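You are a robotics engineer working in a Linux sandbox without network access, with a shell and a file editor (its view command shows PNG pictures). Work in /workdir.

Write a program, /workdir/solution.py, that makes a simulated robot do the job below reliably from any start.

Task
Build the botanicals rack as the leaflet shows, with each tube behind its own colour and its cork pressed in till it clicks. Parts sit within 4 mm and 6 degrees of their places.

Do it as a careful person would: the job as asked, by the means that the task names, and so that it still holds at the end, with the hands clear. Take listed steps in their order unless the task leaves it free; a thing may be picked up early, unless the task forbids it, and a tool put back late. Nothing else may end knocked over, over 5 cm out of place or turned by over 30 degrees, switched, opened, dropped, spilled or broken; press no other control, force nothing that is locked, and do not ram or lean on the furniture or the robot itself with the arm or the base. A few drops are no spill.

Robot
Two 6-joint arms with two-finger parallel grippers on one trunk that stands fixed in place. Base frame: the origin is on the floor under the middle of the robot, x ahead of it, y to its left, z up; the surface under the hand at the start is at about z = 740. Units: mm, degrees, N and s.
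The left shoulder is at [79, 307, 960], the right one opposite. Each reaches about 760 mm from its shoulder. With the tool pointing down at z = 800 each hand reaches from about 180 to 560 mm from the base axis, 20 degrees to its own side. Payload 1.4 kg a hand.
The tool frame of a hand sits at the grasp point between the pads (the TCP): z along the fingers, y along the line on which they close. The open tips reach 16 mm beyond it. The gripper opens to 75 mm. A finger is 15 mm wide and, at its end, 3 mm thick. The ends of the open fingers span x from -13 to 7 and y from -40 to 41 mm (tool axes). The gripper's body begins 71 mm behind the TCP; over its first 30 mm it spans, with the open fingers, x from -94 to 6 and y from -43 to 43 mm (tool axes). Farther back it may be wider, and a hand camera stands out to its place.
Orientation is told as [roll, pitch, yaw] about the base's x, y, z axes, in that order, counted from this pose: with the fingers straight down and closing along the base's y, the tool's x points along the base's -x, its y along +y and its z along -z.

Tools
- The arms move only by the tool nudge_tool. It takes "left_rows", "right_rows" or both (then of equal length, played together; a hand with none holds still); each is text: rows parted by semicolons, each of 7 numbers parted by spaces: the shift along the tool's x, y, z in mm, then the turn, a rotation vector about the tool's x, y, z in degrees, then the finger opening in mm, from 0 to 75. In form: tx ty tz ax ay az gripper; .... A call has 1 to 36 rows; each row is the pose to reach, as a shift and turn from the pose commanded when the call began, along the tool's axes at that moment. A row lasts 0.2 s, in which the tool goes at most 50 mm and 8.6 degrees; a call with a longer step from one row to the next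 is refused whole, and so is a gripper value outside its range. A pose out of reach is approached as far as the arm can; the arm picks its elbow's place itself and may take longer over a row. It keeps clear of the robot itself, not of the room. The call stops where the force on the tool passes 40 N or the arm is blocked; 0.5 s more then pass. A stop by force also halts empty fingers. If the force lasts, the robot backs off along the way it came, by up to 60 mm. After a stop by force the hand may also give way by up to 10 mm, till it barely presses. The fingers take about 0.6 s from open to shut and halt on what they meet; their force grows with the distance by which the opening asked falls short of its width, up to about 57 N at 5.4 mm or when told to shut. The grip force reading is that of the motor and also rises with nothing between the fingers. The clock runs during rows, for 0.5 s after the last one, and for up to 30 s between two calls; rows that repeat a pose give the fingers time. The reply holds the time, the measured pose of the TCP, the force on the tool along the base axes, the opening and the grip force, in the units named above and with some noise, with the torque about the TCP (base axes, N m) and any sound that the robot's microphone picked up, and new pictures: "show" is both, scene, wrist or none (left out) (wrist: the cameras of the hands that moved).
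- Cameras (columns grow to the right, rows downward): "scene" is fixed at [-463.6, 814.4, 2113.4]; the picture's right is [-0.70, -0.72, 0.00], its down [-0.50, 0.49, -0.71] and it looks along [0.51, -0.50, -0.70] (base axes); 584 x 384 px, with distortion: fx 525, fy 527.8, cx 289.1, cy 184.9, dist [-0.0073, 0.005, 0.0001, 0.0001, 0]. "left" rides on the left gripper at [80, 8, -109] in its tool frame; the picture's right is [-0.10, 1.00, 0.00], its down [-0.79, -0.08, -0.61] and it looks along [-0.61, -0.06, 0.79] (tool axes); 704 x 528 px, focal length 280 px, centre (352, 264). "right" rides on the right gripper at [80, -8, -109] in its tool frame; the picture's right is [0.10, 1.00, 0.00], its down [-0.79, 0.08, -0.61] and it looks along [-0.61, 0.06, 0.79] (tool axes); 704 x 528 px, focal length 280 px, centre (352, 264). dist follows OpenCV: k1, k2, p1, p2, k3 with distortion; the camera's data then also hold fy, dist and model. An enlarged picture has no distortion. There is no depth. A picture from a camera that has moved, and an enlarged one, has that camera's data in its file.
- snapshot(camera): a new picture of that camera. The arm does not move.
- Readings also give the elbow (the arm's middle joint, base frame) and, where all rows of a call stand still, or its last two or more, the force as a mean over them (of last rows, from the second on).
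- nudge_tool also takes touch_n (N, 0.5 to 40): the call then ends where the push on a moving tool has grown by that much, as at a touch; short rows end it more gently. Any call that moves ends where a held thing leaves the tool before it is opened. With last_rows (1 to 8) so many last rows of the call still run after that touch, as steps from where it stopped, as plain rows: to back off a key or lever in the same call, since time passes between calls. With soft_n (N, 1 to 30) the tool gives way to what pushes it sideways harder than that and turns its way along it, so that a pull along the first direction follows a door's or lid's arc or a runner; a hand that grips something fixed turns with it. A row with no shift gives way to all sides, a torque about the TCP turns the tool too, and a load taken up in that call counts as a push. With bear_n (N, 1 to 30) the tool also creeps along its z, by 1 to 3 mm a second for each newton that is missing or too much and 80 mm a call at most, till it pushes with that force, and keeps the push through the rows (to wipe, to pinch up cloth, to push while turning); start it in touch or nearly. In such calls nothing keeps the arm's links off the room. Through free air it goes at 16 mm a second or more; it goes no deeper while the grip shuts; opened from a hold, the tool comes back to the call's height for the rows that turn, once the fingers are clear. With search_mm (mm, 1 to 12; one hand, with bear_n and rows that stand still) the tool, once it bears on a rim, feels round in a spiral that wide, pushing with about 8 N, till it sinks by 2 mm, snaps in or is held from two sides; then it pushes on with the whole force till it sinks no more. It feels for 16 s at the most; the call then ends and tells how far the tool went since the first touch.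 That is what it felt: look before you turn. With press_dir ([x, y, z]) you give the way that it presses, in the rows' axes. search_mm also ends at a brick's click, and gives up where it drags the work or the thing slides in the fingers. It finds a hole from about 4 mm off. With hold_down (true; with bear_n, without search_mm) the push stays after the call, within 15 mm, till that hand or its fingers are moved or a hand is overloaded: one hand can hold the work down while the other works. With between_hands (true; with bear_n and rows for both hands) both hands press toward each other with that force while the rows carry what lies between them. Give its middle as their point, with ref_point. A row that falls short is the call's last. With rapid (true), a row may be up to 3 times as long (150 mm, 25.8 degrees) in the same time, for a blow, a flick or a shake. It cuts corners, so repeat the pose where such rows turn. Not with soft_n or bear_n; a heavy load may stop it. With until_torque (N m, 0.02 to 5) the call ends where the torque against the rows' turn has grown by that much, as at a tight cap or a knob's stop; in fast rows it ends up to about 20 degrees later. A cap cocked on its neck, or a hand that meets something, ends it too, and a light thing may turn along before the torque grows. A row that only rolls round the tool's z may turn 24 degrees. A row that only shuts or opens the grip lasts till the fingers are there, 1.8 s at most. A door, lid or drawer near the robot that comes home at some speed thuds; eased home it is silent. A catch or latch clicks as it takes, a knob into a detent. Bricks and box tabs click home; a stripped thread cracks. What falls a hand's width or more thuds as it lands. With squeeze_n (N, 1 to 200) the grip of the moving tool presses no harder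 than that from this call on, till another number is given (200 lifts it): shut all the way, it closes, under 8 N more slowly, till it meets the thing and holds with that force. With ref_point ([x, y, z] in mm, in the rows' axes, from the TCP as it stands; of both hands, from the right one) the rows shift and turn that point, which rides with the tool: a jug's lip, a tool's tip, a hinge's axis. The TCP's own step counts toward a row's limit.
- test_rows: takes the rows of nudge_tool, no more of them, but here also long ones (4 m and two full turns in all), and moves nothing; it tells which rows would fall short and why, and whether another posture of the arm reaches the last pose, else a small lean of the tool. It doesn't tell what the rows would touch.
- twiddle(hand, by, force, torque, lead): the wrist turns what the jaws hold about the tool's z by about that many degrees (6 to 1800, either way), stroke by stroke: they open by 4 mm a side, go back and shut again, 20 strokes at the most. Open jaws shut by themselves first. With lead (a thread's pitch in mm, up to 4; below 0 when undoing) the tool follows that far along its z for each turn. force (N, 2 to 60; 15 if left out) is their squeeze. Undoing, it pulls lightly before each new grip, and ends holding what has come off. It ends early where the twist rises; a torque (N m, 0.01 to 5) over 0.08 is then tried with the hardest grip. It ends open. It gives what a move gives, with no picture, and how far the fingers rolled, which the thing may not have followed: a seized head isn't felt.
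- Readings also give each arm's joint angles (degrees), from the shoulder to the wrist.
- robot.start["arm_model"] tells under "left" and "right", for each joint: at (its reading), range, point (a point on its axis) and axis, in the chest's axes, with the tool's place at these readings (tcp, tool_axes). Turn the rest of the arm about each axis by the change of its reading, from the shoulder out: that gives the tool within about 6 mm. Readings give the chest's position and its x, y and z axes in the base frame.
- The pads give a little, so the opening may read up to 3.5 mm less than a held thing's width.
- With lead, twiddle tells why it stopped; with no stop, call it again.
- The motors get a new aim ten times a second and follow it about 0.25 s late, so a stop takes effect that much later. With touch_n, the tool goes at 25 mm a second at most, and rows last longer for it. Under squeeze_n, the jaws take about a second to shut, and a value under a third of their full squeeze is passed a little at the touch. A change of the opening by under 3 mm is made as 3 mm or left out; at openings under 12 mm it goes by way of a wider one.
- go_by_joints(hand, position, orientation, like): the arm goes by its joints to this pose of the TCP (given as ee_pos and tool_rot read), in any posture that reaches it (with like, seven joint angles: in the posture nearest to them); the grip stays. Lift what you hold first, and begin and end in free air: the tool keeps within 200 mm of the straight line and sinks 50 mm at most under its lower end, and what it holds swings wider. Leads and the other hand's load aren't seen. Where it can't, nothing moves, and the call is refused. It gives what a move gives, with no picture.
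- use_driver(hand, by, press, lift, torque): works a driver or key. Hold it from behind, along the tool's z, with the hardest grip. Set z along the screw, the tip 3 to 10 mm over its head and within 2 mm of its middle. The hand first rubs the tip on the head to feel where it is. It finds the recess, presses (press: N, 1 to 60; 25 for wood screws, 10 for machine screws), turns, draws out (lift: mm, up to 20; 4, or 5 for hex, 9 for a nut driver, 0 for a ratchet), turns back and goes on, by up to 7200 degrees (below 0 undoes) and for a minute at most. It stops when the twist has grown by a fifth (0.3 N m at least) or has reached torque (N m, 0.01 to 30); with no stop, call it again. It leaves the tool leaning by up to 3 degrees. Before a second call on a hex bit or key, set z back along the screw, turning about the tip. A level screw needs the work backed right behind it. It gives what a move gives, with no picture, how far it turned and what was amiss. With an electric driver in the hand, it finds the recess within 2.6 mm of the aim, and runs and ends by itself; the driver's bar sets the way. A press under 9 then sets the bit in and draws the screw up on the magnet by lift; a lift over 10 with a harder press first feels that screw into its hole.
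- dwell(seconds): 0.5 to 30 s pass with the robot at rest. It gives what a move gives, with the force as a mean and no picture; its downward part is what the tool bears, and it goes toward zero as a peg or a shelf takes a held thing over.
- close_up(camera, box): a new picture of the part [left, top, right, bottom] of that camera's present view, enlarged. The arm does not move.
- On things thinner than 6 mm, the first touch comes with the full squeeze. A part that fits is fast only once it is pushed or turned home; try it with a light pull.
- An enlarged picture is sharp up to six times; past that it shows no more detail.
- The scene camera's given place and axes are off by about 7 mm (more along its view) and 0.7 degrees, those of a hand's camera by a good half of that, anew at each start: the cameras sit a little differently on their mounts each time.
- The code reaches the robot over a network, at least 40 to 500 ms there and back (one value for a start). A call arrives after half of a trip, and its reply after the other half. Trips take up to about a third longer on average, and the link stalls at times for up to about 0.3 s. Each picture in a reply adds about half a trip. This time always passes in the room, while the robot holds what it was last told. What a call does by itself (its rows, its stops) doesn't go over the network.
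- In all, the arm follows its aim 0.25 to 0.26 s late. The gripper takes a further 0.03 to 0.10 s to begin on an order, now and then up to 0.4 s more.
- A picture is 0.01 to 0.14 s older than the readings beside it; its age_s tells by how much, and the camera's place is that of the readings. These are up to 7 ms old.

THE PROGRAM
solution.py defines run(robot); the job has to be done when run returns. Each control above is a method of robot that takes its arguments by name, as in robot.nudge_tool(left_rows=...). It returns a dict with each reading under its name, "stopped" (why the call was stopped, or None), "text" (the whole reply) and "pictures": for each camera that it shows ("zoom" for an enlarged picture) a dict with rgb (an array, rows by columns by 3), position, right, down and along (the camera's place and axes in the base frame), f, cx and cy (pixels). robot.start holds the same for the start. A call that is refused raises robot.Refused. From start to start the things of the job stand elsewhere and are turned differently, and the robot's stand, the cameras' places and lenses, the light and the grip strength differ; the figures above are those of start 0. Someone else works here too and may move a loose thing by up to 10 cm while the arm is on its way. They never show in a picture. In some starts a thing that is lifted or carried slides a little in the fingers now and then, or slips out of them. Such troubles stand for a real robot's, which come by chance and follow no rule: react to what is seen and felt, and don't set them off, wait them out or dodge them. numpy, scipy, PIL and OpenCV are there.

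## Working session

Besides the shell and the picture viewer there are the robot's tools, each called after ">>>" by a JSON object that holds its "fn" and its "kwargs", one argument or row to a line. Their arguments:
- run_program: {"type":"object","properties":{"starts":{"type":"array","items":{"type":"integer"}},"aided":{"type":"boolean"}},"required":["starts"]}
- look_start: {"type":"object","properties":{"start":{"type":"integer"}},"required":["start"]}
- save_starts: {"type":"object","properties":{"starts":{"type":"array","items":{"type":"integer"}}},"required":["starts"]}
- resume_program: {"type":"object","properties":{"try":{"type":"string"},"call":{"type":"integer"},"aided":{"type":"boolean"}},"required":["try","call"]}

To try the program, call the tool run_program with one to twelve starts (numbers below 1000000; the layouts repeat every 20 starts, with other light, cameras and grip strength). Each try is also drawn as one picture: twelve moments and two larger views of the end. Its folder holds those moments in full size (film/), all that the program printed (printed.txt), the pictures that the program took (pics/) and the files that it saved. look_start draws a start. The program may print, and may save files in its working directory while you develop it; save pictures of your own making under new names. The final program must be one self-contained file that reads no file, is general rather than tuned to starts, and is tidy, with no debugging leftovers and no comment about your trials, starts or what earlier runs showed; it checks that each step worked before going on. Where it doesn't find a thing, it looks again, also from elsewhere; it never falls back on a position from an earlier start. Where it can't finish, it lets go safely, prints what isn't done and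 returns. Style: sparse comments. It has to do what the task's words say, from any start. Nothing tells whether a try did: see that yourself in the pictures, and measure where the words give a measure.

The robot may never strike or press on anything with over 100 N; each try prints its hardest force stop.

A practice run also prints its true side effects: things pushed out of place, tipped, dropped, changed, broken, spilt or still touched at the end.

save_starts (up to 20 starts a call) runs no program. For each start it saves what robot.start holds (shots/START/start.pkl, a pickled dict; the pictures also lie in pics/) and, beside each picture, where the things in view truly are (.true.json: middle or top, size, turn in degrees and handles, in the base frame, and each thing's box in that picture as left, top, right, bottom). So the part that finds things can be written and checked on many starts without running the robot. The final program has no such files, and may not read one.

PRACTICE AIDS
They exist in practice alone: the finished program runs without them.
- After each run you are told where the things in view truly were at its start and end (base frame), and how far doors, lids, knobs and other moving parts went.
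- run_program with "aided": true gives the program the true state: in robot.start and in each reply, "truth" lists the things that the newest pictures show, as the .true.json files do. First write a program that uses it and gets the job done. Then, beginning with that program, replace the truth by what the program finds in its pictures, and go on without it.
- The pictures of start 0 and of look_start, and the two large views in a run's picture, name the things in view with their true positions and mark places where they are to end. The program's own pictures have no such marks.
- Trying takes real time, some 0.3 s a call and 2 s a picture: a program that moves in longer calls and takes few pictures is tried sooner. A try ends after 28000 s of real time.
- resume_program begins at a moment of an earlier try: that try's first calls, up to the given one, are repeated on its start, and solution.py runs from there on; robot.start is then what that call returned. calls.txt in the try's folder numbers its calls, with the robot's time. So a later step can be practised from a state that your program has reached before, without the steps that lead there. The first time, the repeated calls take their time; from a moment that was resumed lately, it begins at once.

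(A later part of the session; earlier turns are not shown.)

```bash
cd /workdir; ls; ls dev runs; wc -l dev/*.py; cat dev/build.sh; cat dev/p1_geom.py
```

```text
__pycache__
dev
pics
runs
shots
solution.py
start0
dev:
build.sh
dbg.py
e1.py
e2.py
e3.py
e4.py
explib.py
fing.pkl
fing2.pkl
fingfit.py
kdata.pkl
kin.py
lib.py
mont.py
off.py
p1_geom.py
p2_see.py
p3_things.py
p4_robot.py
x5.py
x6.py

runs:
002_start5
003_start5
004_start1
005_start1
006_start0
006_start18
006_start2
006_start3
006_start6
006_start7
007_start0
007_start3
008_start0
008_start2
008_start3
008_start6
009_start20
009_start21
009_start22
009_start23
009_start24
009_start25
009_start26
009_start27
009_start28
009_start29
   18 dev/dbg.py
   21 dev/e1.py
   33 dev/e2.py
   20 dev/e3.py
   10 dev/e4.py
   24 dev/explib.py
   59 dev/fingfit.py
   47 dev/kin.py
   43 dev/lib.py
    8 dev/mont.py
   46 dev/off.py
  169 dev/p1_geom.py
  374 dev/p2_see.py
  122 dev/p3_things.py
  184 dev/p4_robot.py
   40 dev/x5.py
   21 dev/x6.py
 1239 total
#!/bin/bash
cd /workdir; cat dev/p[1-9]_*.py $(for f in "$@"; do echo dev/$f.py; done) > solution.py; python3 -m py_compile solution.py && wc -l solution.py
"""Builds the botanicals rack: sides, rail, tubes, corks, pestle."""
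import itertools

import cv2
import numpy as np
from scipy.spatial.transform import Rotation

TABLE = 740.0
HANDS = ("left", "right")
SIGN = {"left": 1, "right": -1}
UP = np.array([0.0, 0.0, 1.0])
DOWNWARD = np.diag([-1.0, 1.0, -1.0])
DEG = np.pi / 180
norm = np.linalg.norm


# ---------------------------------------------------------------- geometry

def cross(a, b):
    return np.array([a[1] * b[2] - a[2] * b[1], a[2] * b[0] - a[0] * b[2], a[0] * b[1] - a[1] * b[0]])


def exp_rot(v):
    return cv2.Rodrigues(np.asarray(v, float).reshape(3, 1))[0]


def log_rot(R):
    return Rotation.from_matrix(R).as_rotvec()


def rot_y(degrees):
    return exp_rot([0, degrees * DEG, 0])


def rot_z(degrees):
    return exp_rot([0, 0, degrees * DEG])


def frame(R=None, p=(0, 0, 0)):
    T = np.eye(4)
    T[:3, 3] = p
    if R is not None:
        T[:3, :3] = R
    return T


def shift(x=0.0, y=0.0, z=0.0):
    return frame(None, (x, y, z))


def inv(T):
    return frame(T[:3, :3].T, -T[:3, :3].T @ T[:3, 3])


def apply(T, points):
    return np.asarray(points, float) @ T[:3, :3].T + T[:3, 3]


def step_frame(x):
    return frame(exp_rot(x[:3]), x[3:6])


def frame_step(T):
    return np.r_[log_rot(T[:3, :3]), T[:3, 3]]


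def adjoint(T):
    """Carries a small step (turn, shift) from T's own axes to its parent's."""
    R, A = T[:3, :3], np.zeros((6, 6))
    A[:3, :3] = A[3:, 3:] = R
    A[3:, :3] = np.cross(T[:3, 3], R.T).T
    return A


def standing(x, y, yaw, z=TABLE):
    return frame(rot_z(yaw), (x, y, z))


def yaw_of(T):
    return np.degrees(np.arctan2(T[1, 0], T[0, 0]))


def lean_of(T):
    return np.degrees(np.arccos(np.clip(T[2, 2], -1, 1)))


def wrap(angle, period=360):
    return (angle + period / 2) % period - period / 2


def unit(v):
    return v / (norm(v, axis=-1, keepdims=True) + 1e-12)


def tool_pose(p, yaw=0.0, tilt=0.0):
    """Fingers down, leaning by tilt so that they point along the heading yaw."""
    return frame(rot_z(yaw) @ rot_y(-tilt) @ DOWNWARD, p)


def between(A, B, t):
    turn = log_rot(A[:3, :3].T @ B[:3, :3])
    return frame(A[:3, :3] @ exp_rot(turn * t), A[:3, 3] + t * (B[:3, 3] - A[:3, 3]))


def orthonormal(M):
    u, _, vt = np.linalg.svd(M)
    return u @ vt


def spread(turn, move):
    """Information matrix of a pose known to so many degrees and millimetres."""
    return np.diag(1 / np.r_[np.ones(3) * turn * DEG, np.ones(3) * move] ** 2)


def angle_about(axis, u, v):
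    u, v = u - axis * (axis @ u), v - axis * (axis @ v)
    return np.arctan2(axis @ cross(u, v), u @ v)


def screw(point, axis, turn):
    R = exp_rot(axis * turn)
    return frame(R, point - R @ point)


class Chain:
    """Kinematics of one arm, from the robot's own arm model."""
    JOINTS = [0, 1, 3, 4, 5, 6]

    def __init__(self, start, hand):
        model = start["arm_model"][hand]
        chest = frame(np.array(start["chest axes"]).T, start["chest position"])
        self.at = np.array(model["at"])[self.JOINTS]
        self.range = np.array(model["range"])[self.JOINTS]
        self.points = P = apply(chest, np.array(model["point"])[self.JOINTS])
        self.axes = A = unit(np.array(model["axis"])[self.JOINTS] @ chest[:3, :3].T)
        self.home = frame(orthonormal(chest[:3, :3] @ np.array(model["tool_axes"]).T),
                          apply(chest, model["tcp"]))
        self.wrist = P[5] + A[5] * (A[5] @ (P[4] - P[5]))

    def forward(self, q):
        """The tool's pose, and each joint's point and axis."""
        T, points, axes = np.eye(4), [], []
        for point, axis, turn in zip(self.points, self.axes, (q - self.at) * DEG):
            points.append(apply(T, point))
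            axes.append(T[:3, :3] @ axis)
            T = T @ screw(point, axis, turn)
        return T @ self.home, np.array(points), np.array(axes)

    def solve(self, T):
        """Joint angles for a pose, and the degrees left to the nearest limit (below 0: out of reach)."""
        P, A, M = self.points, self.axes, T @ inv(self.home)
        swing = angle_about(A[0], self.wrist - P[0], apply(M, self.wrist) - P[0])
        M = screw(P[0], A[0], -swing) @ M
        pitch = angle_about(A[1], A[5], M[:3, :3] @ A[5])
        R = exp_rot(A[1] * pitch)
        upper, fore = P[2] - P[1], P[3] - P[2]
        span = apply(M, self.wrist) - R @ (self.wrist - P[3]) - P[1]
        cos = (span @ span - upper @ upper - fore @ fore) / (2 * norm(upper) * norm(fore))
        bent = angle_about(A[1], upper, fore)
        elbow = np.sign(bent) * np.arccos(np.clip(cos, -1, 1)) - bent
        shoulder = angle_about(A[1], upper + exp_rot(A[1] * elbow) @ fore, span)
        R = R.T @ M[:3, :3]
        lean = angle_about(A[4], A[5], R @ A[5])
        roll = angle_about(A[5], A[4], exp_rot(-A[4] * lean) @ R @ A[4])
        turns = [swing, shoulder, elbow, pitch - shoulder - elbow, lean, roll]
        q = self.at + np.degrees(turns)
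        q[[3, 5]] = wrap(q[[3, 5]])
        room = np.minimum(q - self.range[:, 0], self.range[:, 1] - q) - [0, 0, 12, 0, 25, 0]
        return q, room.min() - 50 * max(cos - 1, 0)
```

```bash
cd /workdir; cat dev/p2_see.py
```

```text
# ------------------------------------------------- pictures and edge fitting
# An edge sample is a row: point, direction, outward direction, kind of contrast.

ANY, DARK, LIGHT, WARM = range(4)
COLOURS = {
    "slate": lambda v, r, g: (-0.4 - v, 0.1 - r - g, r + 0.35, g + 0.45),
    "wood": lambda v, r, g: (r + g - 0.25, 2 * r - 0.06, g - 0.02, (1.05 - g) / 2),
    "blue": lambda v, r, g: (-0.38 - g, -0.05 - r),
    "brown": lambda v, r, g: (r - 0.08, g - 0.3, 0.95 - g),
    "pink": lambda v, r, g: (r - 0.2, -0.05 - g),
    "yellow": lambda v, r, g: (g - 0.85, r + 0.2, 0.25 - r),
    "green": lambda v, r, g: (-0.22 - r, g - 0.15),
    "white": lambda v, r, g: (v + 0.7, -0.06 - r - g, r + 0.3, g + 0.35),
}


class View:
    """A hand camera's picture; cam is the best guess of where it was taken."""

    def __init__(self, picture, hand, q, tool, width):
        self.rgb = picture["rgb"].astype(np.float32)
        self.f = picture["f"]
        self.centre = np.array([picture["cx"], picture["cy"]]) - 0.5
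        self.size = np.array(self.rgb.shape[1::-1])
        self.hand, self.q, self.tool, self.width = hand, q, tool, width
        self.cam = self.mount = self.free = None
        self.grey = self.rgb @ np.float32([0.35, 0.5, 0.15])
        soft = np.log(cv2.GaussianBlur(self.rgb, (0, 0), 0.9) + 4)
        self.tones = soft @ np.float32([[0.35, 1, 0], [0.5, -1, 1], [0.15, 0, -1]])
        self.warm = self.tones[..., 1] + self.tones[..., 2]
        self.table, self.maps = None, {}

    def pixels(self, X):
        return X[..., :2] / np.maximum(X[..., 2:], 1) * self.f + self.centre

    def project(self, points):
        return self.pixels(apply(inv(self.cam), points))

    def on_level(self, uv, z):
        ray = self.cam[:3, :3] @ np.r_[(np.asarray(uv) - self.centre) / self.f, 1]
        return self.cam[:3, 3] + ray * (z - self.cam[2, 3]) / min(ray[2], -1e-3)

    def set_mount(self, mount):
        """Also marks the pixels that the gripper hides."""
        self.mount = mount
        hidden = np.zeros(self.rgb.shape[:2], np.uint8)
        for part in gripper_parts(self.width, SIGN[self.hand]):
            uv = np.clip(self.pixels(apply(inv(mount), part)), -9000, 9000)
            cv2.fillConvexPoly(hidden, cv2.convexHull(np.int32(uv.round())), 1)
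        grow = 2 * int(self.f / 200) + 3
        self.free = 1 - cv2.dilate(hidden, np.ones((grow, grow), np.uint8)).astype(np.float32)

    def table_tone(self):
        """Brightness, red over green and green over blue (logarithms) of the bare table."""
        uv, seen = self.level(TABLE, np.array([230.0, -420.0]), (55, 140), 6)
        tones = sample(self.tones, uv)[seen > 0.9]
        if len(tones) < 60:
            tones = self.tones.reshape(-1, 3)[::50]
        low, high = np.percentile(tones[:, 0], [45, 85])
        return np.median(tones[(tones[:, 0] >= low) & (tones[:, 0] <= high)], 0)

    def colour(self, name):
        """How well each pixel fits a colour, from -1 to 1, judged against the table."""
        if name not in self.maps:
            if self.table is None:
                self.table = self.table_tone()
            fit = np.min(COLOURS[name](*np.moveaxis(self.tones - self.table, -1, 0)), axis=0)
            self.maps[name] = np.clip(fit * 10, -1, 1).astype(np.float32)
        return self.maps[name]

    def level(self, z, corner, shape, step):
        """Pixels of a level grid at height z, and where that grid is in sight."""
        grid = np.moveaxis(np.indices(shape), 0, -1) * step + corner
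        X = apply(inv(self.cam), np.dstack([grid, np.full(shape, z)]))
        uv = self.pixels(X)
        return uv, sample(self.free, uv) * (X[..., 2] > 20)


def sample(image, uv):
    if not uv.size:
        return np.zeros(uv.shape[:-1] + image.shape[2:])
    flat = np.clip(uv, -9999, 9999).astype(np.float32)
    flat = flat.reshape(-1, flat.shape[-2] if flat.ndim > 2 else 1, 2)
    out = cv2.remap(image, flat[..., 0], flat[..., 1], cv2.INTER_LINEAR)
    return out.reshape(uv.shape[:-1] + image.shape[2:])


def box_corners(xs, ys, zs):
    return np.array(list(itertools.product(xs, ys, zs)), float)


def gripper_parts(width, sign):
    """Convex pieces of the gripper in the tool's axes."""
    tip = [[6, 0, 16], [-5, 0, 16], [6, 3.3, 13], [6, 7.5, -12], [6, 0, -12], [-29, 0, -12]]
    root = [[6, 7.5, -12], [6, 0, -12], [-29, 0, -12], [-62, 0, -48], [6, 24, -50],
            [6, 25, -66], [6, 0, -66], [-62, 25, -66]]
    parts = [(np.array(piece) + [0, width / 2, 0]) * [1, side, 1]
             for side in (-1, 1) for piece in (tip, root)]
    parts.append(box_corners((4, -90), (sign * (width / 2 - 40), sign * (width / 2 + 25)), (-58, -72)))
    parts.append(box_corners((-4, -90), (-44, 44), (-62, -100)))
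    return parts


def line(a, b, out, kind, pitch=4.0, margin=1.5):
    a, b = np.array(a, float), np.array(b, float)
    length = norm(b - a)
    n = max(1, int((length - 2 * margin) / pitch + 0.5))
    along = margin + (np.arange(n) + 0.5) / n * (length - 2 * margin)
    rest = np.r_[(b - a) / length, out, kind]
    return np.c_[a + along[:, None] * rest[:3], np.tile(rest, (n, 1))]


def rectangle(x, y, z, hx, hy, kind, pitch=4.0):
    return np.vstack(
        [line((x + s * hx, y - hy, z), (x + s * hx, y + hy, z), (s, 0, 0), kind, pitch) for s in (-1, 1)]
        + [line((x - hx, y + s * hy, z), (x + hx, y + s * hy, z), (0, s, 0), kind, pitch) for s in (-1, 1)])


def arc(x, y, z, r, kind, start=0.0, end=2 * np.pi, n=16, rise=0.0):
    a = start + (np.arange(n) + 0.5) / n * (end - start)
    c, s, o = np.cos(a), np.sin(a), np.zeros(n)
    return np.c_[x + r * c, y + r * s, z + o, -s, c, o, c, s, rise + o, kind + o]


def rounded(rows, eye, radius):
    """Moves outline samples of sharp edges to where an edge of this radius shows."""
    across = unit(np.cross(rows[:, 3:6], rows[:, :3] - eye))
    across *= np.sign((across * rows[:, 6:9]).sum(1, keepdims=True))
    rows[:, :3] += radius * (across - rows[:, 6:9])
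    return rows


def box_edges(low, high, eye, kind, inner=None, pitch=4.0, radius=0.0):
    """Outline of a box seen from eye; with inner, also the edges between seen faces."""
    ends, rows = (np.array(low, float), np.array(high, float)), [np.zeros((0, 10))]
    for i, j, si, sj in itertools.product(range(3), range(3), (0, 1), (0, 1)):
        if i >= j:
            continue
        seen = [(eye[k] - ends[s][k]) * (2 * s - 1) > 0 for k, s in ((i, si), (j, sj))]
        if not any(seen) or (all(seen) and inner is None):
            continue
        a, b, out = ends[0].copy(), ends[1].copy(), np.zeros(3)
        a[i] = b[i] = ends[si][i]
        a[j] = b[j] = ends[sj][j]
        out[i], out[j] = 2 * si - 1, 2 * sj - 1
        if all(seen):
            rows.append(line(a - 0.3 * radius * out, b - 0.3 * radius * out, out, inner, pitch))
        else:
            rows.append(rounded(line(a, b, out, kind, pitch), eye, radius))
    return np.vstack(rows)


def facing(r, eye):
    """The span of angles over which an upright cylinder of radius r faces the eye."""
    heading, half = np.arctan2(eye[1], eye[0]), np.arccos(min(r / norm(eye[:2]), 1))
    return heading - half, heading + half


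def flanks(r, low, high, eye, kind, pitch=3.0, r_high=None):
    """The two straight outlines of an upright cylinder or cone."""
    r_high = r if r_high is None else r_high
    level = r + (r_high - r) * (eye[2] - low) / (high - low)
    if norm(eye[:2]) < abs(level) + 2:
        return np.zeros((0, 10))
    outs = [np.array([np.cos(a), np.sin(a), 0]) for a in facing(level, eye)]
    return np.vstack([line(r * o + low * UP, r_high * o + high * UP, o, kind, pitch, 0.5) for o in outs])


def rim(r, z, eye, kind, near, rise, n=10):
    """The near or far part of a cylinder's rim; rise tells whether the cylinder ends upward there."""
    a, b = facing(r, eye)
    a, b = (a, b) if near else (b, a + 2 * np.pi)
    rows = arc(0, 0, z, r, kind, a, b, max(1, round(n * (b - a) / np.pi)), rise)
    if near == (rise * (eye[2] - z) > 0):
        rows[:, 6:9] = rise * UP
    return rows


def hides(solids, eye, points):
    """Which points lie behind any of the solids (pose, low, high, round) seen from eye."""
    hidden = np.zeros(len(points), bool)
    for T, low, high, is_round in solids:
        o = apply(inv(T), eye)
        d = apply(inv(T), points) - o + 1e-9
        t0, t1 = (np.array(low) - o) / d, (np.array(high) - o) / d
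        enter, leave = np.minimum(t0, t1).max(1), np.maximum(t0, t1).min(1)
        if is_round:
            a, b = (d[:, :2] ** 2).sum(1), d[:, :2] @ o[:2]
            gap = b * b - a * (o[:2] @ o[:2] - high[0] ** 2)
            root = np.sqrt(np.maximum(gap, 0))
            enter = np.maximum(enter, (-b - root) / a)
            leave = np.where(gap > 0, np.minimum(leave, (root - b) / a), -1)
        hidden |= (enter < leave) & (leave > 0) & (enter < 1 - 0.7 / norm(d, axis=1))
    return hidden


def find_edges(view, uv, along, out, kinds, reach):
    """Offset along out (pixels) and clearness of the best edge near each sample."""
    step = max(0.5, reach / 16)
    s = np.arange(-int(reach / step) - 4, int(reach / step) + 5) * step
    spots = uv[:, None] + s[None, :, None] * out[:, None]
    offsets = np.array([-2, -1, 0, 1, 2]) * max(0.8, view.f / 500)
    grey, warm = (sum(sample(image, spots + k * along[:, None]) for k in offsets) / 5
                  for image in (view.grey, view.warm))

    def slope(p):
        return (p[:, 4:] + 2 * p[:, 3:-1] - 2 * p[:, 1:-3] - p[:, :-4]) / 4

    dg, dw, level = slope(grey), slope(warm), (grey[:, 4:] + grey[:, :-4]) / 2 + 25
    s, kinds = s[2:-2], kinds[:, None]
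    sharp = np.select([kinds == DARK, kinds == LIGHT, kinds == WARM],
                      [dg / level, -dg / level, abs(dg) / level * 0.6 - dw * 0.8],
                      np.hypot(dg / level, dw * 0.6))
    peak = (sharp[:, 1:-1] >= sharp[:, :-2]) & (sharp[:, 1:-1] >= sharp[:, 2:])
    score = np.sqrt(np.clip(sharp[:, 1:-1], 0, None)) * np.exp(-0.5 * (s[1:-1] / reach) ** 2) * peak
    i, rows = score.argmax(1) + 1, np.arange(len(uv))
    tied = np.where((kinds == DARK) | (kinds == LIGHT), sharp * level / level[rows, i][:, None], sharp)
    a, b, c = tied[rows, i - 1], tied[rows, i], tied[rows, i + 1]
    offset = s[i] + step * np.clip((a - c) / np.minimum(2 * (a - 2 * b + c), -1e-6), -1.5, 1.5)
    return offset, np.clip((b - 0.015) / 0.05, 0, 1) * (score.max(1) > 0)


def in_sight(view, T, edges, solids):
    """The samples of a thing at pose T that show, with their pixels and directions."""
    to_cam = inv(view.cam) @ T
    X = apply(to_cam, edges[:, :3])
    uv = view.pixels(X)
    along = unit(view.pixels(apply(to_cam, edges[:, :3] + 0.2 * edges[:, 3:6])) - uv)
    out = along[:, ::-1] * [1, -1]
    outward = view.pixels(apply(to_cam, edges[:, :3] + 0.2 * edges[:, 6:9])) - uv
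    out *= np.where((out * outward).sum(1) < 0, -1, 1)[:, None]
    keep = (X[:, 2] > 15) & ((uv > 5) & (uv < view.size - 6)).all(1)
    if view.free is not None:
        for side in (-2, 2):
            keep &= sample(view.free, uv + side * out) > 0.5
    keep &= ~hides(solids, view.cam[:3, 3], apply(T, edges[:, :3]))
    return edges[keep], uv[keep], along[keep], out[keep]


def edge_matches(view, T, edges, solids, reach):
    """Pairs the samples of a thing at pose T with edges in the picture."""
    edges, uv, along, out = in_sight(view, T, edges, solids)
    if not len(edges):
        return edges[:, :3], uv, out, np.zeros(0)
    offset, clear = find_edges(view, uv, along, out, edges[:, 9], reach)
    return edges[:, :3], uv + offset[:, None] * out, out, clear


def snap(view, T, edges_of, steps, solids, grain):
    """Tries a grid of steps, grain millimetres apart, and keeps the one whose outline stands out most."""
    edges, uv, _, out = in_sight(view, T, edges_of(apply(inv(T), view.cam[:3, 3])), solids)
    if len(edges) < 8:
        return T
    edges, out = edges[::1 + len(edges) // 90], out[::1 + len(edges) // 90]
    to_cam = inv(view.cam) @ T @ steps
    X = edges[:, :3] @ to_cam[:, :3, :3].transpose(0, 2, 1) + to_cam[:, None, :3, 3]
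    uv, across = view.pixels(X), out * np.maximum(0.6 * grain * view.f / np.maximum(X[..., 2:], 30), 1.5)
    change = sample(view.tones, uv + across) - sample(view.tones, uv - across)
    light, warm, kinds = change[..., 0], change[..., 1] + change[..., 2], edges[:, 9]
    sharp = np.select([kinds == DARK, kinds == LIGHT, kinds == WARM],
                      [light, -light, 0.3 * abs(light) - warm], 0.6 * np.hypot(light, warm))
    seen = sample(view.free, uv + across) * sample(view.free, uv - across)
    return T @ steps[(np.tanh(sharp / 0.3) * seen).mean(1).argmax()]


def step_grid(*ranges):
    """All steps from six lists: turns about x, y, z (degrees), shifts along them."""
    return np.array([step_frame(np.r_[np.array(x[:3]) * DEG, x[3:]]) for x in itertools.product(*ranges)])


class Fit:
    """A fitted pose: info is what the pictures alone tell, good the share of edges met."""

    def __init__(self, T, info, good, count):
        self.T, self.info, self.good, self.count = T, info, good, count


def fit_pose(views, T, edges_of, prior, reaches=(6, 3, 2), solids=(), anchor=None):
    """Moves a thing's pose until its edges lie on those in the views."""
    anchor = T if anchor is None else anchor
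    for reach in reaches:
        matches = []
        for view in views:
            zoom = view.f / 280
            edges = edges_of(apply(inv(T), view.cam[:3, 3]))
            matches.append((view, zoom ** 0.5) + edge_matches(
                view, T, edges, solids, reach * zoom ** (1 if reach > 2 else 0.6)))
        for scale in (reach / 2, reach / 3, reach / 5, reach / 5):
            info, pull, met, count = np.zeros((6, 6)), np.zeros(6), 0.0, 0
            for view, coarse, P, target, out, clear in matches:
                to_cam = inv(view.cam) @ T
                X = apply(to_cam, P)
                miss = ((view.pixels(X) - target) * out).sum(1) / coarse
                G = np.c_[out, -(out * X[:, :2]).sum(1) / X[:, 2]] * view.f / X[:, 2:] / coarse
                G = G @ to_cam[:3, :3]
                jac = np.c_[np.cross(P, G), G]
                weight = clear / (1 + (miss / scale) ** 2) ** 1.5 / (2.5 * scale) ** 2
                info += jac.T @ (jac * weight[:, None])
                pull += jac.T @ (weight * miss)
                met += ((abs(miss) < 0.9) & (clear > 0.2)).sum()
                count += len(P)
            T = T @ step_frame(-np.linalg.solve(info + prior, pull + prior @ frame_step(inv(anchor) @ T)))
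    return Fit(T, info, met / max(count, 1), count)


def search(views, probes, low, high, step, yaws, count=3, apart=25):
    """Best (score, pose) places for a thing, told by probes (colour, point, weight)."""
    pad = int(max(norm(p[:2]) for _, p, _ in probes) / step) + 2
    shape = np.int32((np.array(high) - low) / step) + 1
    levels = {}
    for name, z in {(name, p[2]) for name, p, _ in probes}:
        total, votes = 0, 0
        for view in views:
            uv, seen = view.level(TABLE + z, np.array(low) - pad * step, tuple(shape + 2 * pad), step)
            total, votes = total + sample(view.colour(name), uv) * seen, votes + seen
        levels[name, z] = total / np.maximum(votes, 1)
    scores = np.zeros((len(yaws), *shape), np.float32)
    for score, yaw in zip(scores, yaws):
        cells = np.int32(np.round(apply(frame(rot_z(yaw)), [p for _, p, _ in probes]) / step)) + pad
        for (name, p, weight), (i, j, _) in zip(probes, cells):
            score += weight * levels[name, p[2]][i:i + shape[0], j:j + shape[1]]
    best, turn = cv2.GaussianBlur(scores.max(0), (0, 0), 0.7), scores.argmax(0)
    found = []
    for _ in range(count):
        i, j = np.unravel_index(best.argmax(), best.shape)
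        found.append((best[i, j] / sum(abs(w) for _, _, w in probes),
                      standing(low[0] + i * step, low[1] + j * step, yaws[turn[i, j]])))
        cv2.circle(best, (int(j), int(i)), int(apart / step), -1e3, -1)
    return found


def probes_at(name, weight, xs, ys, zs):
    return [(name, tuple(p), weight) for p in box_corners(xs, ys, zs)]


# ------------------------------------------------------ the camera's mount

FINGER_OUTLINE = (
    (-1, -1, [[6.07, -3.28, 11.87], [5.99, -5.07, 2.0], [6.18, -7.51, -12.47], [6.21, -19.4, -41.1]]),
    (-1, 1, [[9.13, -0.66, 14.13], [-4.3, -0.22, 15.53], [-17.85, -0.36, 1.24], [-37.33, -1.68, -20.17]]),
    (1, 1, [[5.91, 3.03, 11.82], [5.94, 6.9, -9.99], [6.16, 7.48, -13.09], [6.12, 13.92, -28.36],
            [5.99, 22.12, -47.59]]),
    (1, -1, [[4.49, 0.03, 15.63], [-5.03, -0.07, 15.44], [-17.83, -0.1, 0.69], [-30.99, 0.83, -13.56],
             [-39.91, 1.43, -23.57]]))


def finger_edges(width, hand):
    rows = []
    for side, out, corners in FINGER_OUTLINE:
        corners = (np.array(corners) + [0, side * width / 2, 0]) * [1, SIGN[hand], 1]
        rows += [line(a, b, (0, out * SIGN[hand], 0), DARK, 3, 0.5) for a, b in zip(corners, corners[1:])]
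    return np.vstack(rows)


def fit_mount(views, nominal):
    """The camera's pose in the tool's axes, from the open fingers' outline."""
    edges = finger_edges(np.mean([v.width for v in views]), views[0].hand)
    shifts = box_corners(np.arange(-11, 12), np.arange(-11, 12), np.arange(-22, 23, 2))
    X = apply(inv(nominal), edges[:, :3])
    score = 0
    for view in views:
        uv = view.pixels(X)
        along = unit(view.pixels(apply(inv(nominal), edges[:, :3] + edges[:, 3:6])) - uv)
        out = along[:, ::-1] * [1, -1]
        out *= 2 * np.sign(out[:, :1] * edges[:, 7:8])
        light = np.log(cv2.GaussianBlur(view.grey, (0, 0), 1.2) + 10)
        uv = view.pixels(X - shifts[:, None])
        score = score + np.clip(sample(light, uv + out) - sample(light, uv - out), -0.3, 0.6).mean(1)
    guess = nominal @ shift(*shifts[score.argmax()])
    for view in views:
        view.cam, view.free = np.eye(4), None
    return inv(fit_pose(views, inv(guess), lambda eye: edges, spread(0.25, 8), (3, 2, 2)).T)
```

```bash
cd /workdir; cat dev/p3_things.py; cat dev/p4_robot.py
```

```text
# ------------------------------------------------------------- the parts
# Each part's own frame stands in the middle of its underside.

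BASE_TOP, SLOT_X, SHOULDER = 24.0, 140.0, 77.0
HOLES = np.array([-105.0, -63.0, -21.0, 21.0, 63.0, 105.0])
LABELS = ("blue", "brown", "pink", "yellow", "green", "white")
BLOCK_PLACES = box_corners((-55, 0, 55), (-30, 30), [5])
BAND = (92.5, 109.5)
BASE_MARKS = np.vstack(
    [rectangle(0, -35, BASE_TOP + 0.2, 126, 11, LIGHT)]
    + [rectangle(s * SLOT_X, 0, BASE_TOP, 7.65, 25.7, DARK, 3) for s in (-1, 1)]
    + [arc(x, 0, BASE_TOP, 13.5, DARK) for x in HOLES])
RAIL_MARKS = np.vstack(
    [rectangle(s * SLOT_X, 0, 12, 7.75, 11.6, ANY, 3) for s in (-1, 1)]
    + [arc(x, 0, 12, 13.5, ANY) for x in HOLES])


def block_of(x, y, low, high):
    return (-x, -y, low), (x, y, high), False


def rod(r, low, high):
    return (-r, -r, low), (r, r, high), True


def unhidden(edges, eye, solid):
    return edges[~hides([(np.eye(4), *solid)], eye, edges[:, :3])]


def base_edges(eye):
    return np.vstack([box_edges((-160, -50, 0), (160, 50, BASE_TOP), eye, DARK), BASE_MARKS])


def rail_edges(eye):
    return np.vstack([box_edges((-160, -25, 0), (160, 25, 12), eye, WARM, radius=0.3), RAIL_MARKS])


def block_edges(eye):
    return box_edges((-85, -56, 0), (85, 56, 36), eye, WARM)


def side_edges(eye):
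    body = box_edges((-7, -25, 0), (7, 25, SHOULDER), eye, WARM, ANY, 3, 1.2)
    body = body[(abs(body[:, 1]) > 12) | (body[:, 2] < SHOULDER - 2)]
    tenon = box_edges((-7, -11.1, SHOULDER), (7, 11.1, 92), eye, ANY, ANY, 3, 1.2)
    return np.vstack([unhidden(body, eye, block_of(7, 11.1, SHOULDER, 92)), tenon[tenon[:, 2] > SHOULDER + 1.5]])


def cork_edges(eye):
    stem = np.vstack([flanks(9.8, 1, 11, eye, WARM, 2), rim(9.8, 0.5, eye, WARM, True, -1)])
    return np.vstack([unhidden(stem, eye, rod(13.5, 11, 26)), flanks(13.5, 11, 24, eye, WARM, 2),
                      rim(13.5, 11, eye, ANY, True, -1), rim(13.5, 24.1, eye, ANY, True, 1),
                      rim(12.3, 26, eye, WARM, False, 1, 14)])


def tube_edges(eye):
    return np.vstack([flanks(12.8, *BAND, eye, ANY, 2), rim(12.8, BAND[0], eye, ANY, True, -1, 14),
                      rim(12.8, BAND[1], eye, ANY, True, 1, 14), rim(12.8, BAND[1], eye, ANY, False, 1, 14),
                      flanks(12.5, 3, BAND[0], eye, ANY, 4), rim(12.5, 0, eye, ANY, True, -1)])


def pestle_edges(eye):
    return np.vstack([flanks(11.5, 3, 100, eye, ANY), flanks(11.5, 100, 125, eye, ANY, r_high=13),
                      rim(10.5, 133, eye, ANY, True, 1), rim(10.5, 133, eye, ANY, False, 1)])


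def ring(name, weight, r, z, n=6):
    return [(name, (r * np.cos(a), r * np.sin(a), z), weight) for a in np.arange(n) * 2 * np.pi / n]


class Kind:
    """What one sort of part looks like. Its look repeats every period degrees (0: round)."""

    def __init__(self, name, edges, solids, probes, period, turn_step=0, sure=0.6):
        self.name, self.edges, self.solids, self.probes = name, edges, solids, probes
        self.period, self.sure = period, sure
        self.yaws = np.arange(0, period, turn_step) if period else [0]
        self.corners = np.vstack([box_corners(*zip(low, high)) for low, high, _ in solids])
        self.height = self.corners[:, 2].max()
        turns = np.arange(-3, 4) * turn_step / 2.5 if period else [0]
        self.steps = step_grid([0], [0], turns, np.arange(-12, 13, 3), np.arange(-12, 13, 3), [0])


BASE = Kind("base", base_edges, [block_of(160, 50, 0, BASE_TOP)],
            [p for name, x in zip(LABELS, HOLES) for p in probes_at(name, 1, (x - 8, x + 8), (-39, -31), [BASE_TOP])]
            + probes_at("slate", 0.6, np.linspace(-145, 145, 7), (-12, 15, 38), [BASE_TOP])
            + probes_at("slate", -0.6, np.linspace(-120, 120, 4), (-75, 75), [0]), 360, 3)
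RAIL = Kind("rail", rail_edges, [block_of(160, 25, 0, 12)],
            probes_at("wood", 1, np.linspace(-152, 152, 9), (-19, 19), [12])
            + probes_at("wood", -1, np.linspace(-150, 150, 7), (-42, 42), [6])
            + probes_at("wood", -2, (-176, 176), (-12, 12), [6]), 180, 3)
BLOCK = Kind("block", block_edges, [block_of(85, 56, 0, 36)],
             probes_at("wood", 1, np.linspace(-77, 77, 5), (-49, 0, 49), [36])
             + probes_at("wood", -1, np.linspace(-70, 70, 3), (-85, 85), [18])
             + probes_at("wood", -1, (-112, 112), (-35, 0, 35), [18]), 180, 5)
SIDE = Kind("side", side_edges, [block_of(7, 25, 0, SHOULDER), block_of(7, 11.1, SHOULDER, 92)],
            probes_at("wood", 1, [0], (-20, 0, 20), (6, 40, 72)) + probes_at("wood", 2, [0], [0], [88])
            + probes_at("wood", -0.4, (-24, 24), (-12, 12), (6, 72))
            + probes_at("wood", -0.4, [0], (-42, 42), (6, 72)), 180, 15)
CORK = Kind("cork", cork_edges, [rod(9.8, 0, 11), rod(13.5, 11, 26)],
            ring("wood", 1, 8, 22) + ring("wood", -0.75, 26, 16, 8), 0)
TUBE = Kind("tube", tube_edges, [rod(12.7, 0, 125)], [], 0)
PESTLE = Kind("pestle", pestle_edges, [rod(11.5, 0, 100), rod(13, 100, 137)], [], 0)
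AREA = np.array([190.0, -580.0]), np.array([680.0, 500.0])
ON_TABLE = np.diag(1 / np.r_[0.5 * DEG, 0.5 * DEG, 10 * DEG, 15, 15, 3] ** 2)


def fit_standing(view, kind, T, solids=(), prior=ON_TABLE):
    """Finds a thing that stands within about 12 mm of T."""
    T = snap(view, T, kind.edges, kind.steps, solids, 3)
    return fit_pose([view], T, kind.edges, prior, (6, 4, 3, 2, 2), solids)


def search_base(view, solids=()):
    best = None
    for _, T in search([view], BASE.probes, (220, -300), (680, 260), 4, BASE.yaws, 2):
        fit = fit_pose([view], T, base_edges, spread(4, 20), (14, 10, 7, 5, 3, 2, 2), solids)
        if best is None or fit.good * fit.count > best.good * best.count:
            best = fit
    return best


# ------------------------------------------------------------- the arms

class Trouble(Exception):
    """A step did not work."""


class Calibration:
    """Where the arms truly are against their readings, learned from things on the table.

    Per arm: joint offsets, joint gains, a step of the whole arm, a shift of the tool.
    The last three states are the base's x, y and yaw, which tie both arms together."""
    SIGMA = np.r_[0.8, 1.2, 1.2, 2.5, 2.5, 2.5, [0.3] * 6, 0.4, 0.8, 0.2, 7, 7, 7, 2, 2, 3]
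    USUAL = np.array([0, 20, 90, 60, 90, 0])
    PIVOT = shift(400, 0, TABLE)
    WOBBLE = np.linalg.inv(spread(0.22, 0.9))

    def __init__(self, start):
        self.chains = {hand: Chain(start, hand) for hand in HANDS}
        self.span = {"left": slice(0, 21), "right": slice(21, 42)}
        self.x = np.zeros(45)
        self.P = np.diag(np.r_[self.SIGMA, self.SIGMA, 300, 300, 300] ** 2)

    def actual(self, hand, q, x=None):
        x = (self.x if x is None else x)[self.span[hand]]
        T = self.chains[hand].forward(q + x[:6] + x[6:12] * (q - self.USUAL) / 30)[0]
        whole = self.PIVOT @ step_frame(np.r_[x[12:15] * DEG, x[15:18]]) @ inv(self.PIVOT)
        return whole @ T @ shift(*x[18:])

    def reading(self, hand, T):
        """What the arm reads when its tool truly is at T."""
        chain, guess = self.chains[hand], T
        for _ in range(2):
            q = chain.solve(guess)[0]
            guess = chain.forward(q)[0] @ inv(self.actual(hand, q)) @ T
        return guess

    def forget_base(self, T):
        self.x[42:] = T[0, 3], T[1, 3], yaw_of(T)
        self.P[42:], self.P[:, 42:] = 0, 0
        self.P[42:, 42:] = np.eye(3) * 300 ** 2

    def learn(self, view, fit, is_base=False):
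        """Takes in a thing that stands on the table; False if it does not agree."""
        held = inv(view.cam @ inv(view.mount)) @ fit.T
        rows = list(range(6)) if is_base else [0, 1, 5]

        def miss(x):
            T = self.actual(view.hand, view.q, x) @ held
            level = standing(*x[42:]) if is_base else standing(T[0, 3], T[1, 3], yaw_of(T))
            return frame_step(inv(level) @ T)[rows]

        carry = adjoint(inv(held))
        noise = carry @ self.WOBBLE @ carry.T + 4 * np.linalg.inv(fit.info + spread(30, 100))
        x = self.x
        for _ in range(2):
            error = miss(x)
            H = np.zeros((len(rows), 45))
            for i in np.r_[self.span[view.hand], 42:45]:
                H[:, i] = (miss(x + 0.01 * np.eye(45)[i]) - error) / 0.01
            error = error + H @ (self.x - x)
            weight = np.linalg.inv(H @ self.P @ H.T + noise[np.ix_(rows, rows)])
            gain = self.P @ H.T @ weight
            x = self.x - gain @ error
        if error @ weight @ error > 10 * len(rows):
            return False
        self.x, self.P = x, self.P - gain @ H @ self.P
        self.P = (self.P + self.P.T) / 2
        return True


def camera_pose(picture):
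    axes = np.array([picture["right"], picture["down"], picture["along"]], float).T
    return frame(orthonormal(axes), picture["position"])


class Link:
    """The robot's controls and its latest readings."""

    def __init__(self, robot):
        self.robot, self.reply = robot, robot.start

    def call(self, name, **arguments):
        try:
            reply = getattr(self.robot, name)(**arguments)
        except self.robot.Refused as refusal:
            raise Trouble(f"the robot refused {name}: {refusal}")
        if "left_ee_pos" in reply:
            self.reply = reply
        return reply


class Arm:
    """One arm with its camera. Poses given to it and told by it are true ones."""

    def __init__(self, link, calibration, hand):
        self.link, self.calibration, self.hand = link, calibration, hand
        self.chain = calibration.chains[hand]
        self.axes = self.read()[:3, :3]
        self.opening = 75.0
        self.nominal = inv(self.read()) @ camera_pose(link.reply["pictures"][hand])
        self.mount = self.nominal

    def get(self, name):
        return np.array(self.link.reply[f"{self.hand}_{name}"], float)

    def read(self):
        R = Rotation.from_euler("xyz", self.get("tool_rot"), degrees=True).as_matrix()
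        return frame(R @ DOWNWARD, self.get("ee_pos"))

    def pose(self):
        return self.calibration.actual(self.hand, self.chain.solve(self.read())[0])

    def width(self):
        return float(self.get("gripper_width"))

    def room(self, T):
        return self.chain.solve(T)[1]

    def play(self, poses, **options):
        """Runs rows through these readings; the arm's present sag is carried along."""
        now, axes = self.read(), self.axes
        sag = now[:3, :3].T @ axes
        rows = [np.r_[axes.T @ (T[:3, 3] - now[:3, 3]), log_rot(axes.T @ T[:3, :3] @ sag) / DEG, self.opening]
                for T in poses]
        text = "; ".join(" ".join(f"{value:.3f}" for value in row) for row in rows)
        reply = self.link.call("nudge_tool", **{f"{self.hand}_rows": text}, **options)
        self.axes = self.read()[:3, :3] @ sag if reply["stopped"] else poses[-1][:3, :3] @ sag
        return reply

    def move(self, *targets, pace=30.0, rest=0, **options):
        """Goes through the targets on straight lines, pace millimetres a row at the most."""
        corners = [self.read()] + [self.calibration.reading(self.hand, T) for T in targets]
        poses = []
        for A, B in zip(corners, corners[1:]):
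            gap = frame_step(inv(A) @ B)
            length = max(norm(gap[3:]) / pace, norm(gap[:3]) / DEG / min(6.5, pace / 3))
            ease = min(length, 2)
            n = int(np.ceil(length + ease)) or 1
            speed = np.minimum(np.minimum(np.arange(n) + 0.5, n - 0.5 - np.arange(n)), max(ease, 0.5))
            poses += [between(A, B, t) for t in np.cumsum(speed) / speed.sum()]
        poses += poses[-1:] * rest
        while True:
            before = poses[35] if len(poses) > 36 else None
            reply = self.play(poses[:36], **options)
            if before is None or reply["stopped"]:
                return reply
            poses = [self.read() @ inv(before) @ T for T in poses[36:]]

    def grip(self, opening, **options):
        self.opening = float(opening)
        return self.play([self.read()] * 2, **options)

    def settle(self, T, within=1.0, turned=0.6, tries=4):
        """Corrects the pose until the readings agree with it."""
        for _ in range(tries):
            gap = frame_step(inv(self.pose()) @ T)
            if norm(gap[3:]) < within and norm(gap[:3]) < turned * DEG:
                return True
            self.move(T, pace=15)
        return False

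    def place_view(self, view):
        view.set_mount(self.mount)
        view.cam = self.calibration.actual(self.hand, view.q) @ self.mount
        return view

    def view_of(self, picture):
        tool = camera_pose(picture) @ inv(self.nominal)
        return self.place_view(View(picture, self.hand, self.chain.solve(tool)[0], tool, self.width()))

    def look(self):
        return self.view_of(self.link.call("snapshot", camera=self.hand)["pictures"][self.hand])

    def look_closely(self, points, border=14):
        """An enlarged picture of the part of the view that holds these points."""
        X = apply(inv(self.pose() @ self.mount), points)
        uv = np.clip(X[:, :2] / np.maximum(X[:, 2:], 20) * 280 + [352, 264], 0, [704, 528])
        half = np.clip(((uv.max(0) - uv.min(0)) / 2 + border) @ np.diag([1, 4 / 3]), 80, 352).max()
        half = np.array([4, 3]) * int(half / 4)
        middle = np.int32(np.clip((uv.max(0) + uv.min(0)) / 2, half, [704, 528] - half))
        box = [int(v) for v in np.r_[middle - half, middle + half]]
        return self.view_of(self.link.call("close_up", camera=self.hand, box=box)["pictures"]["zoom"])
```

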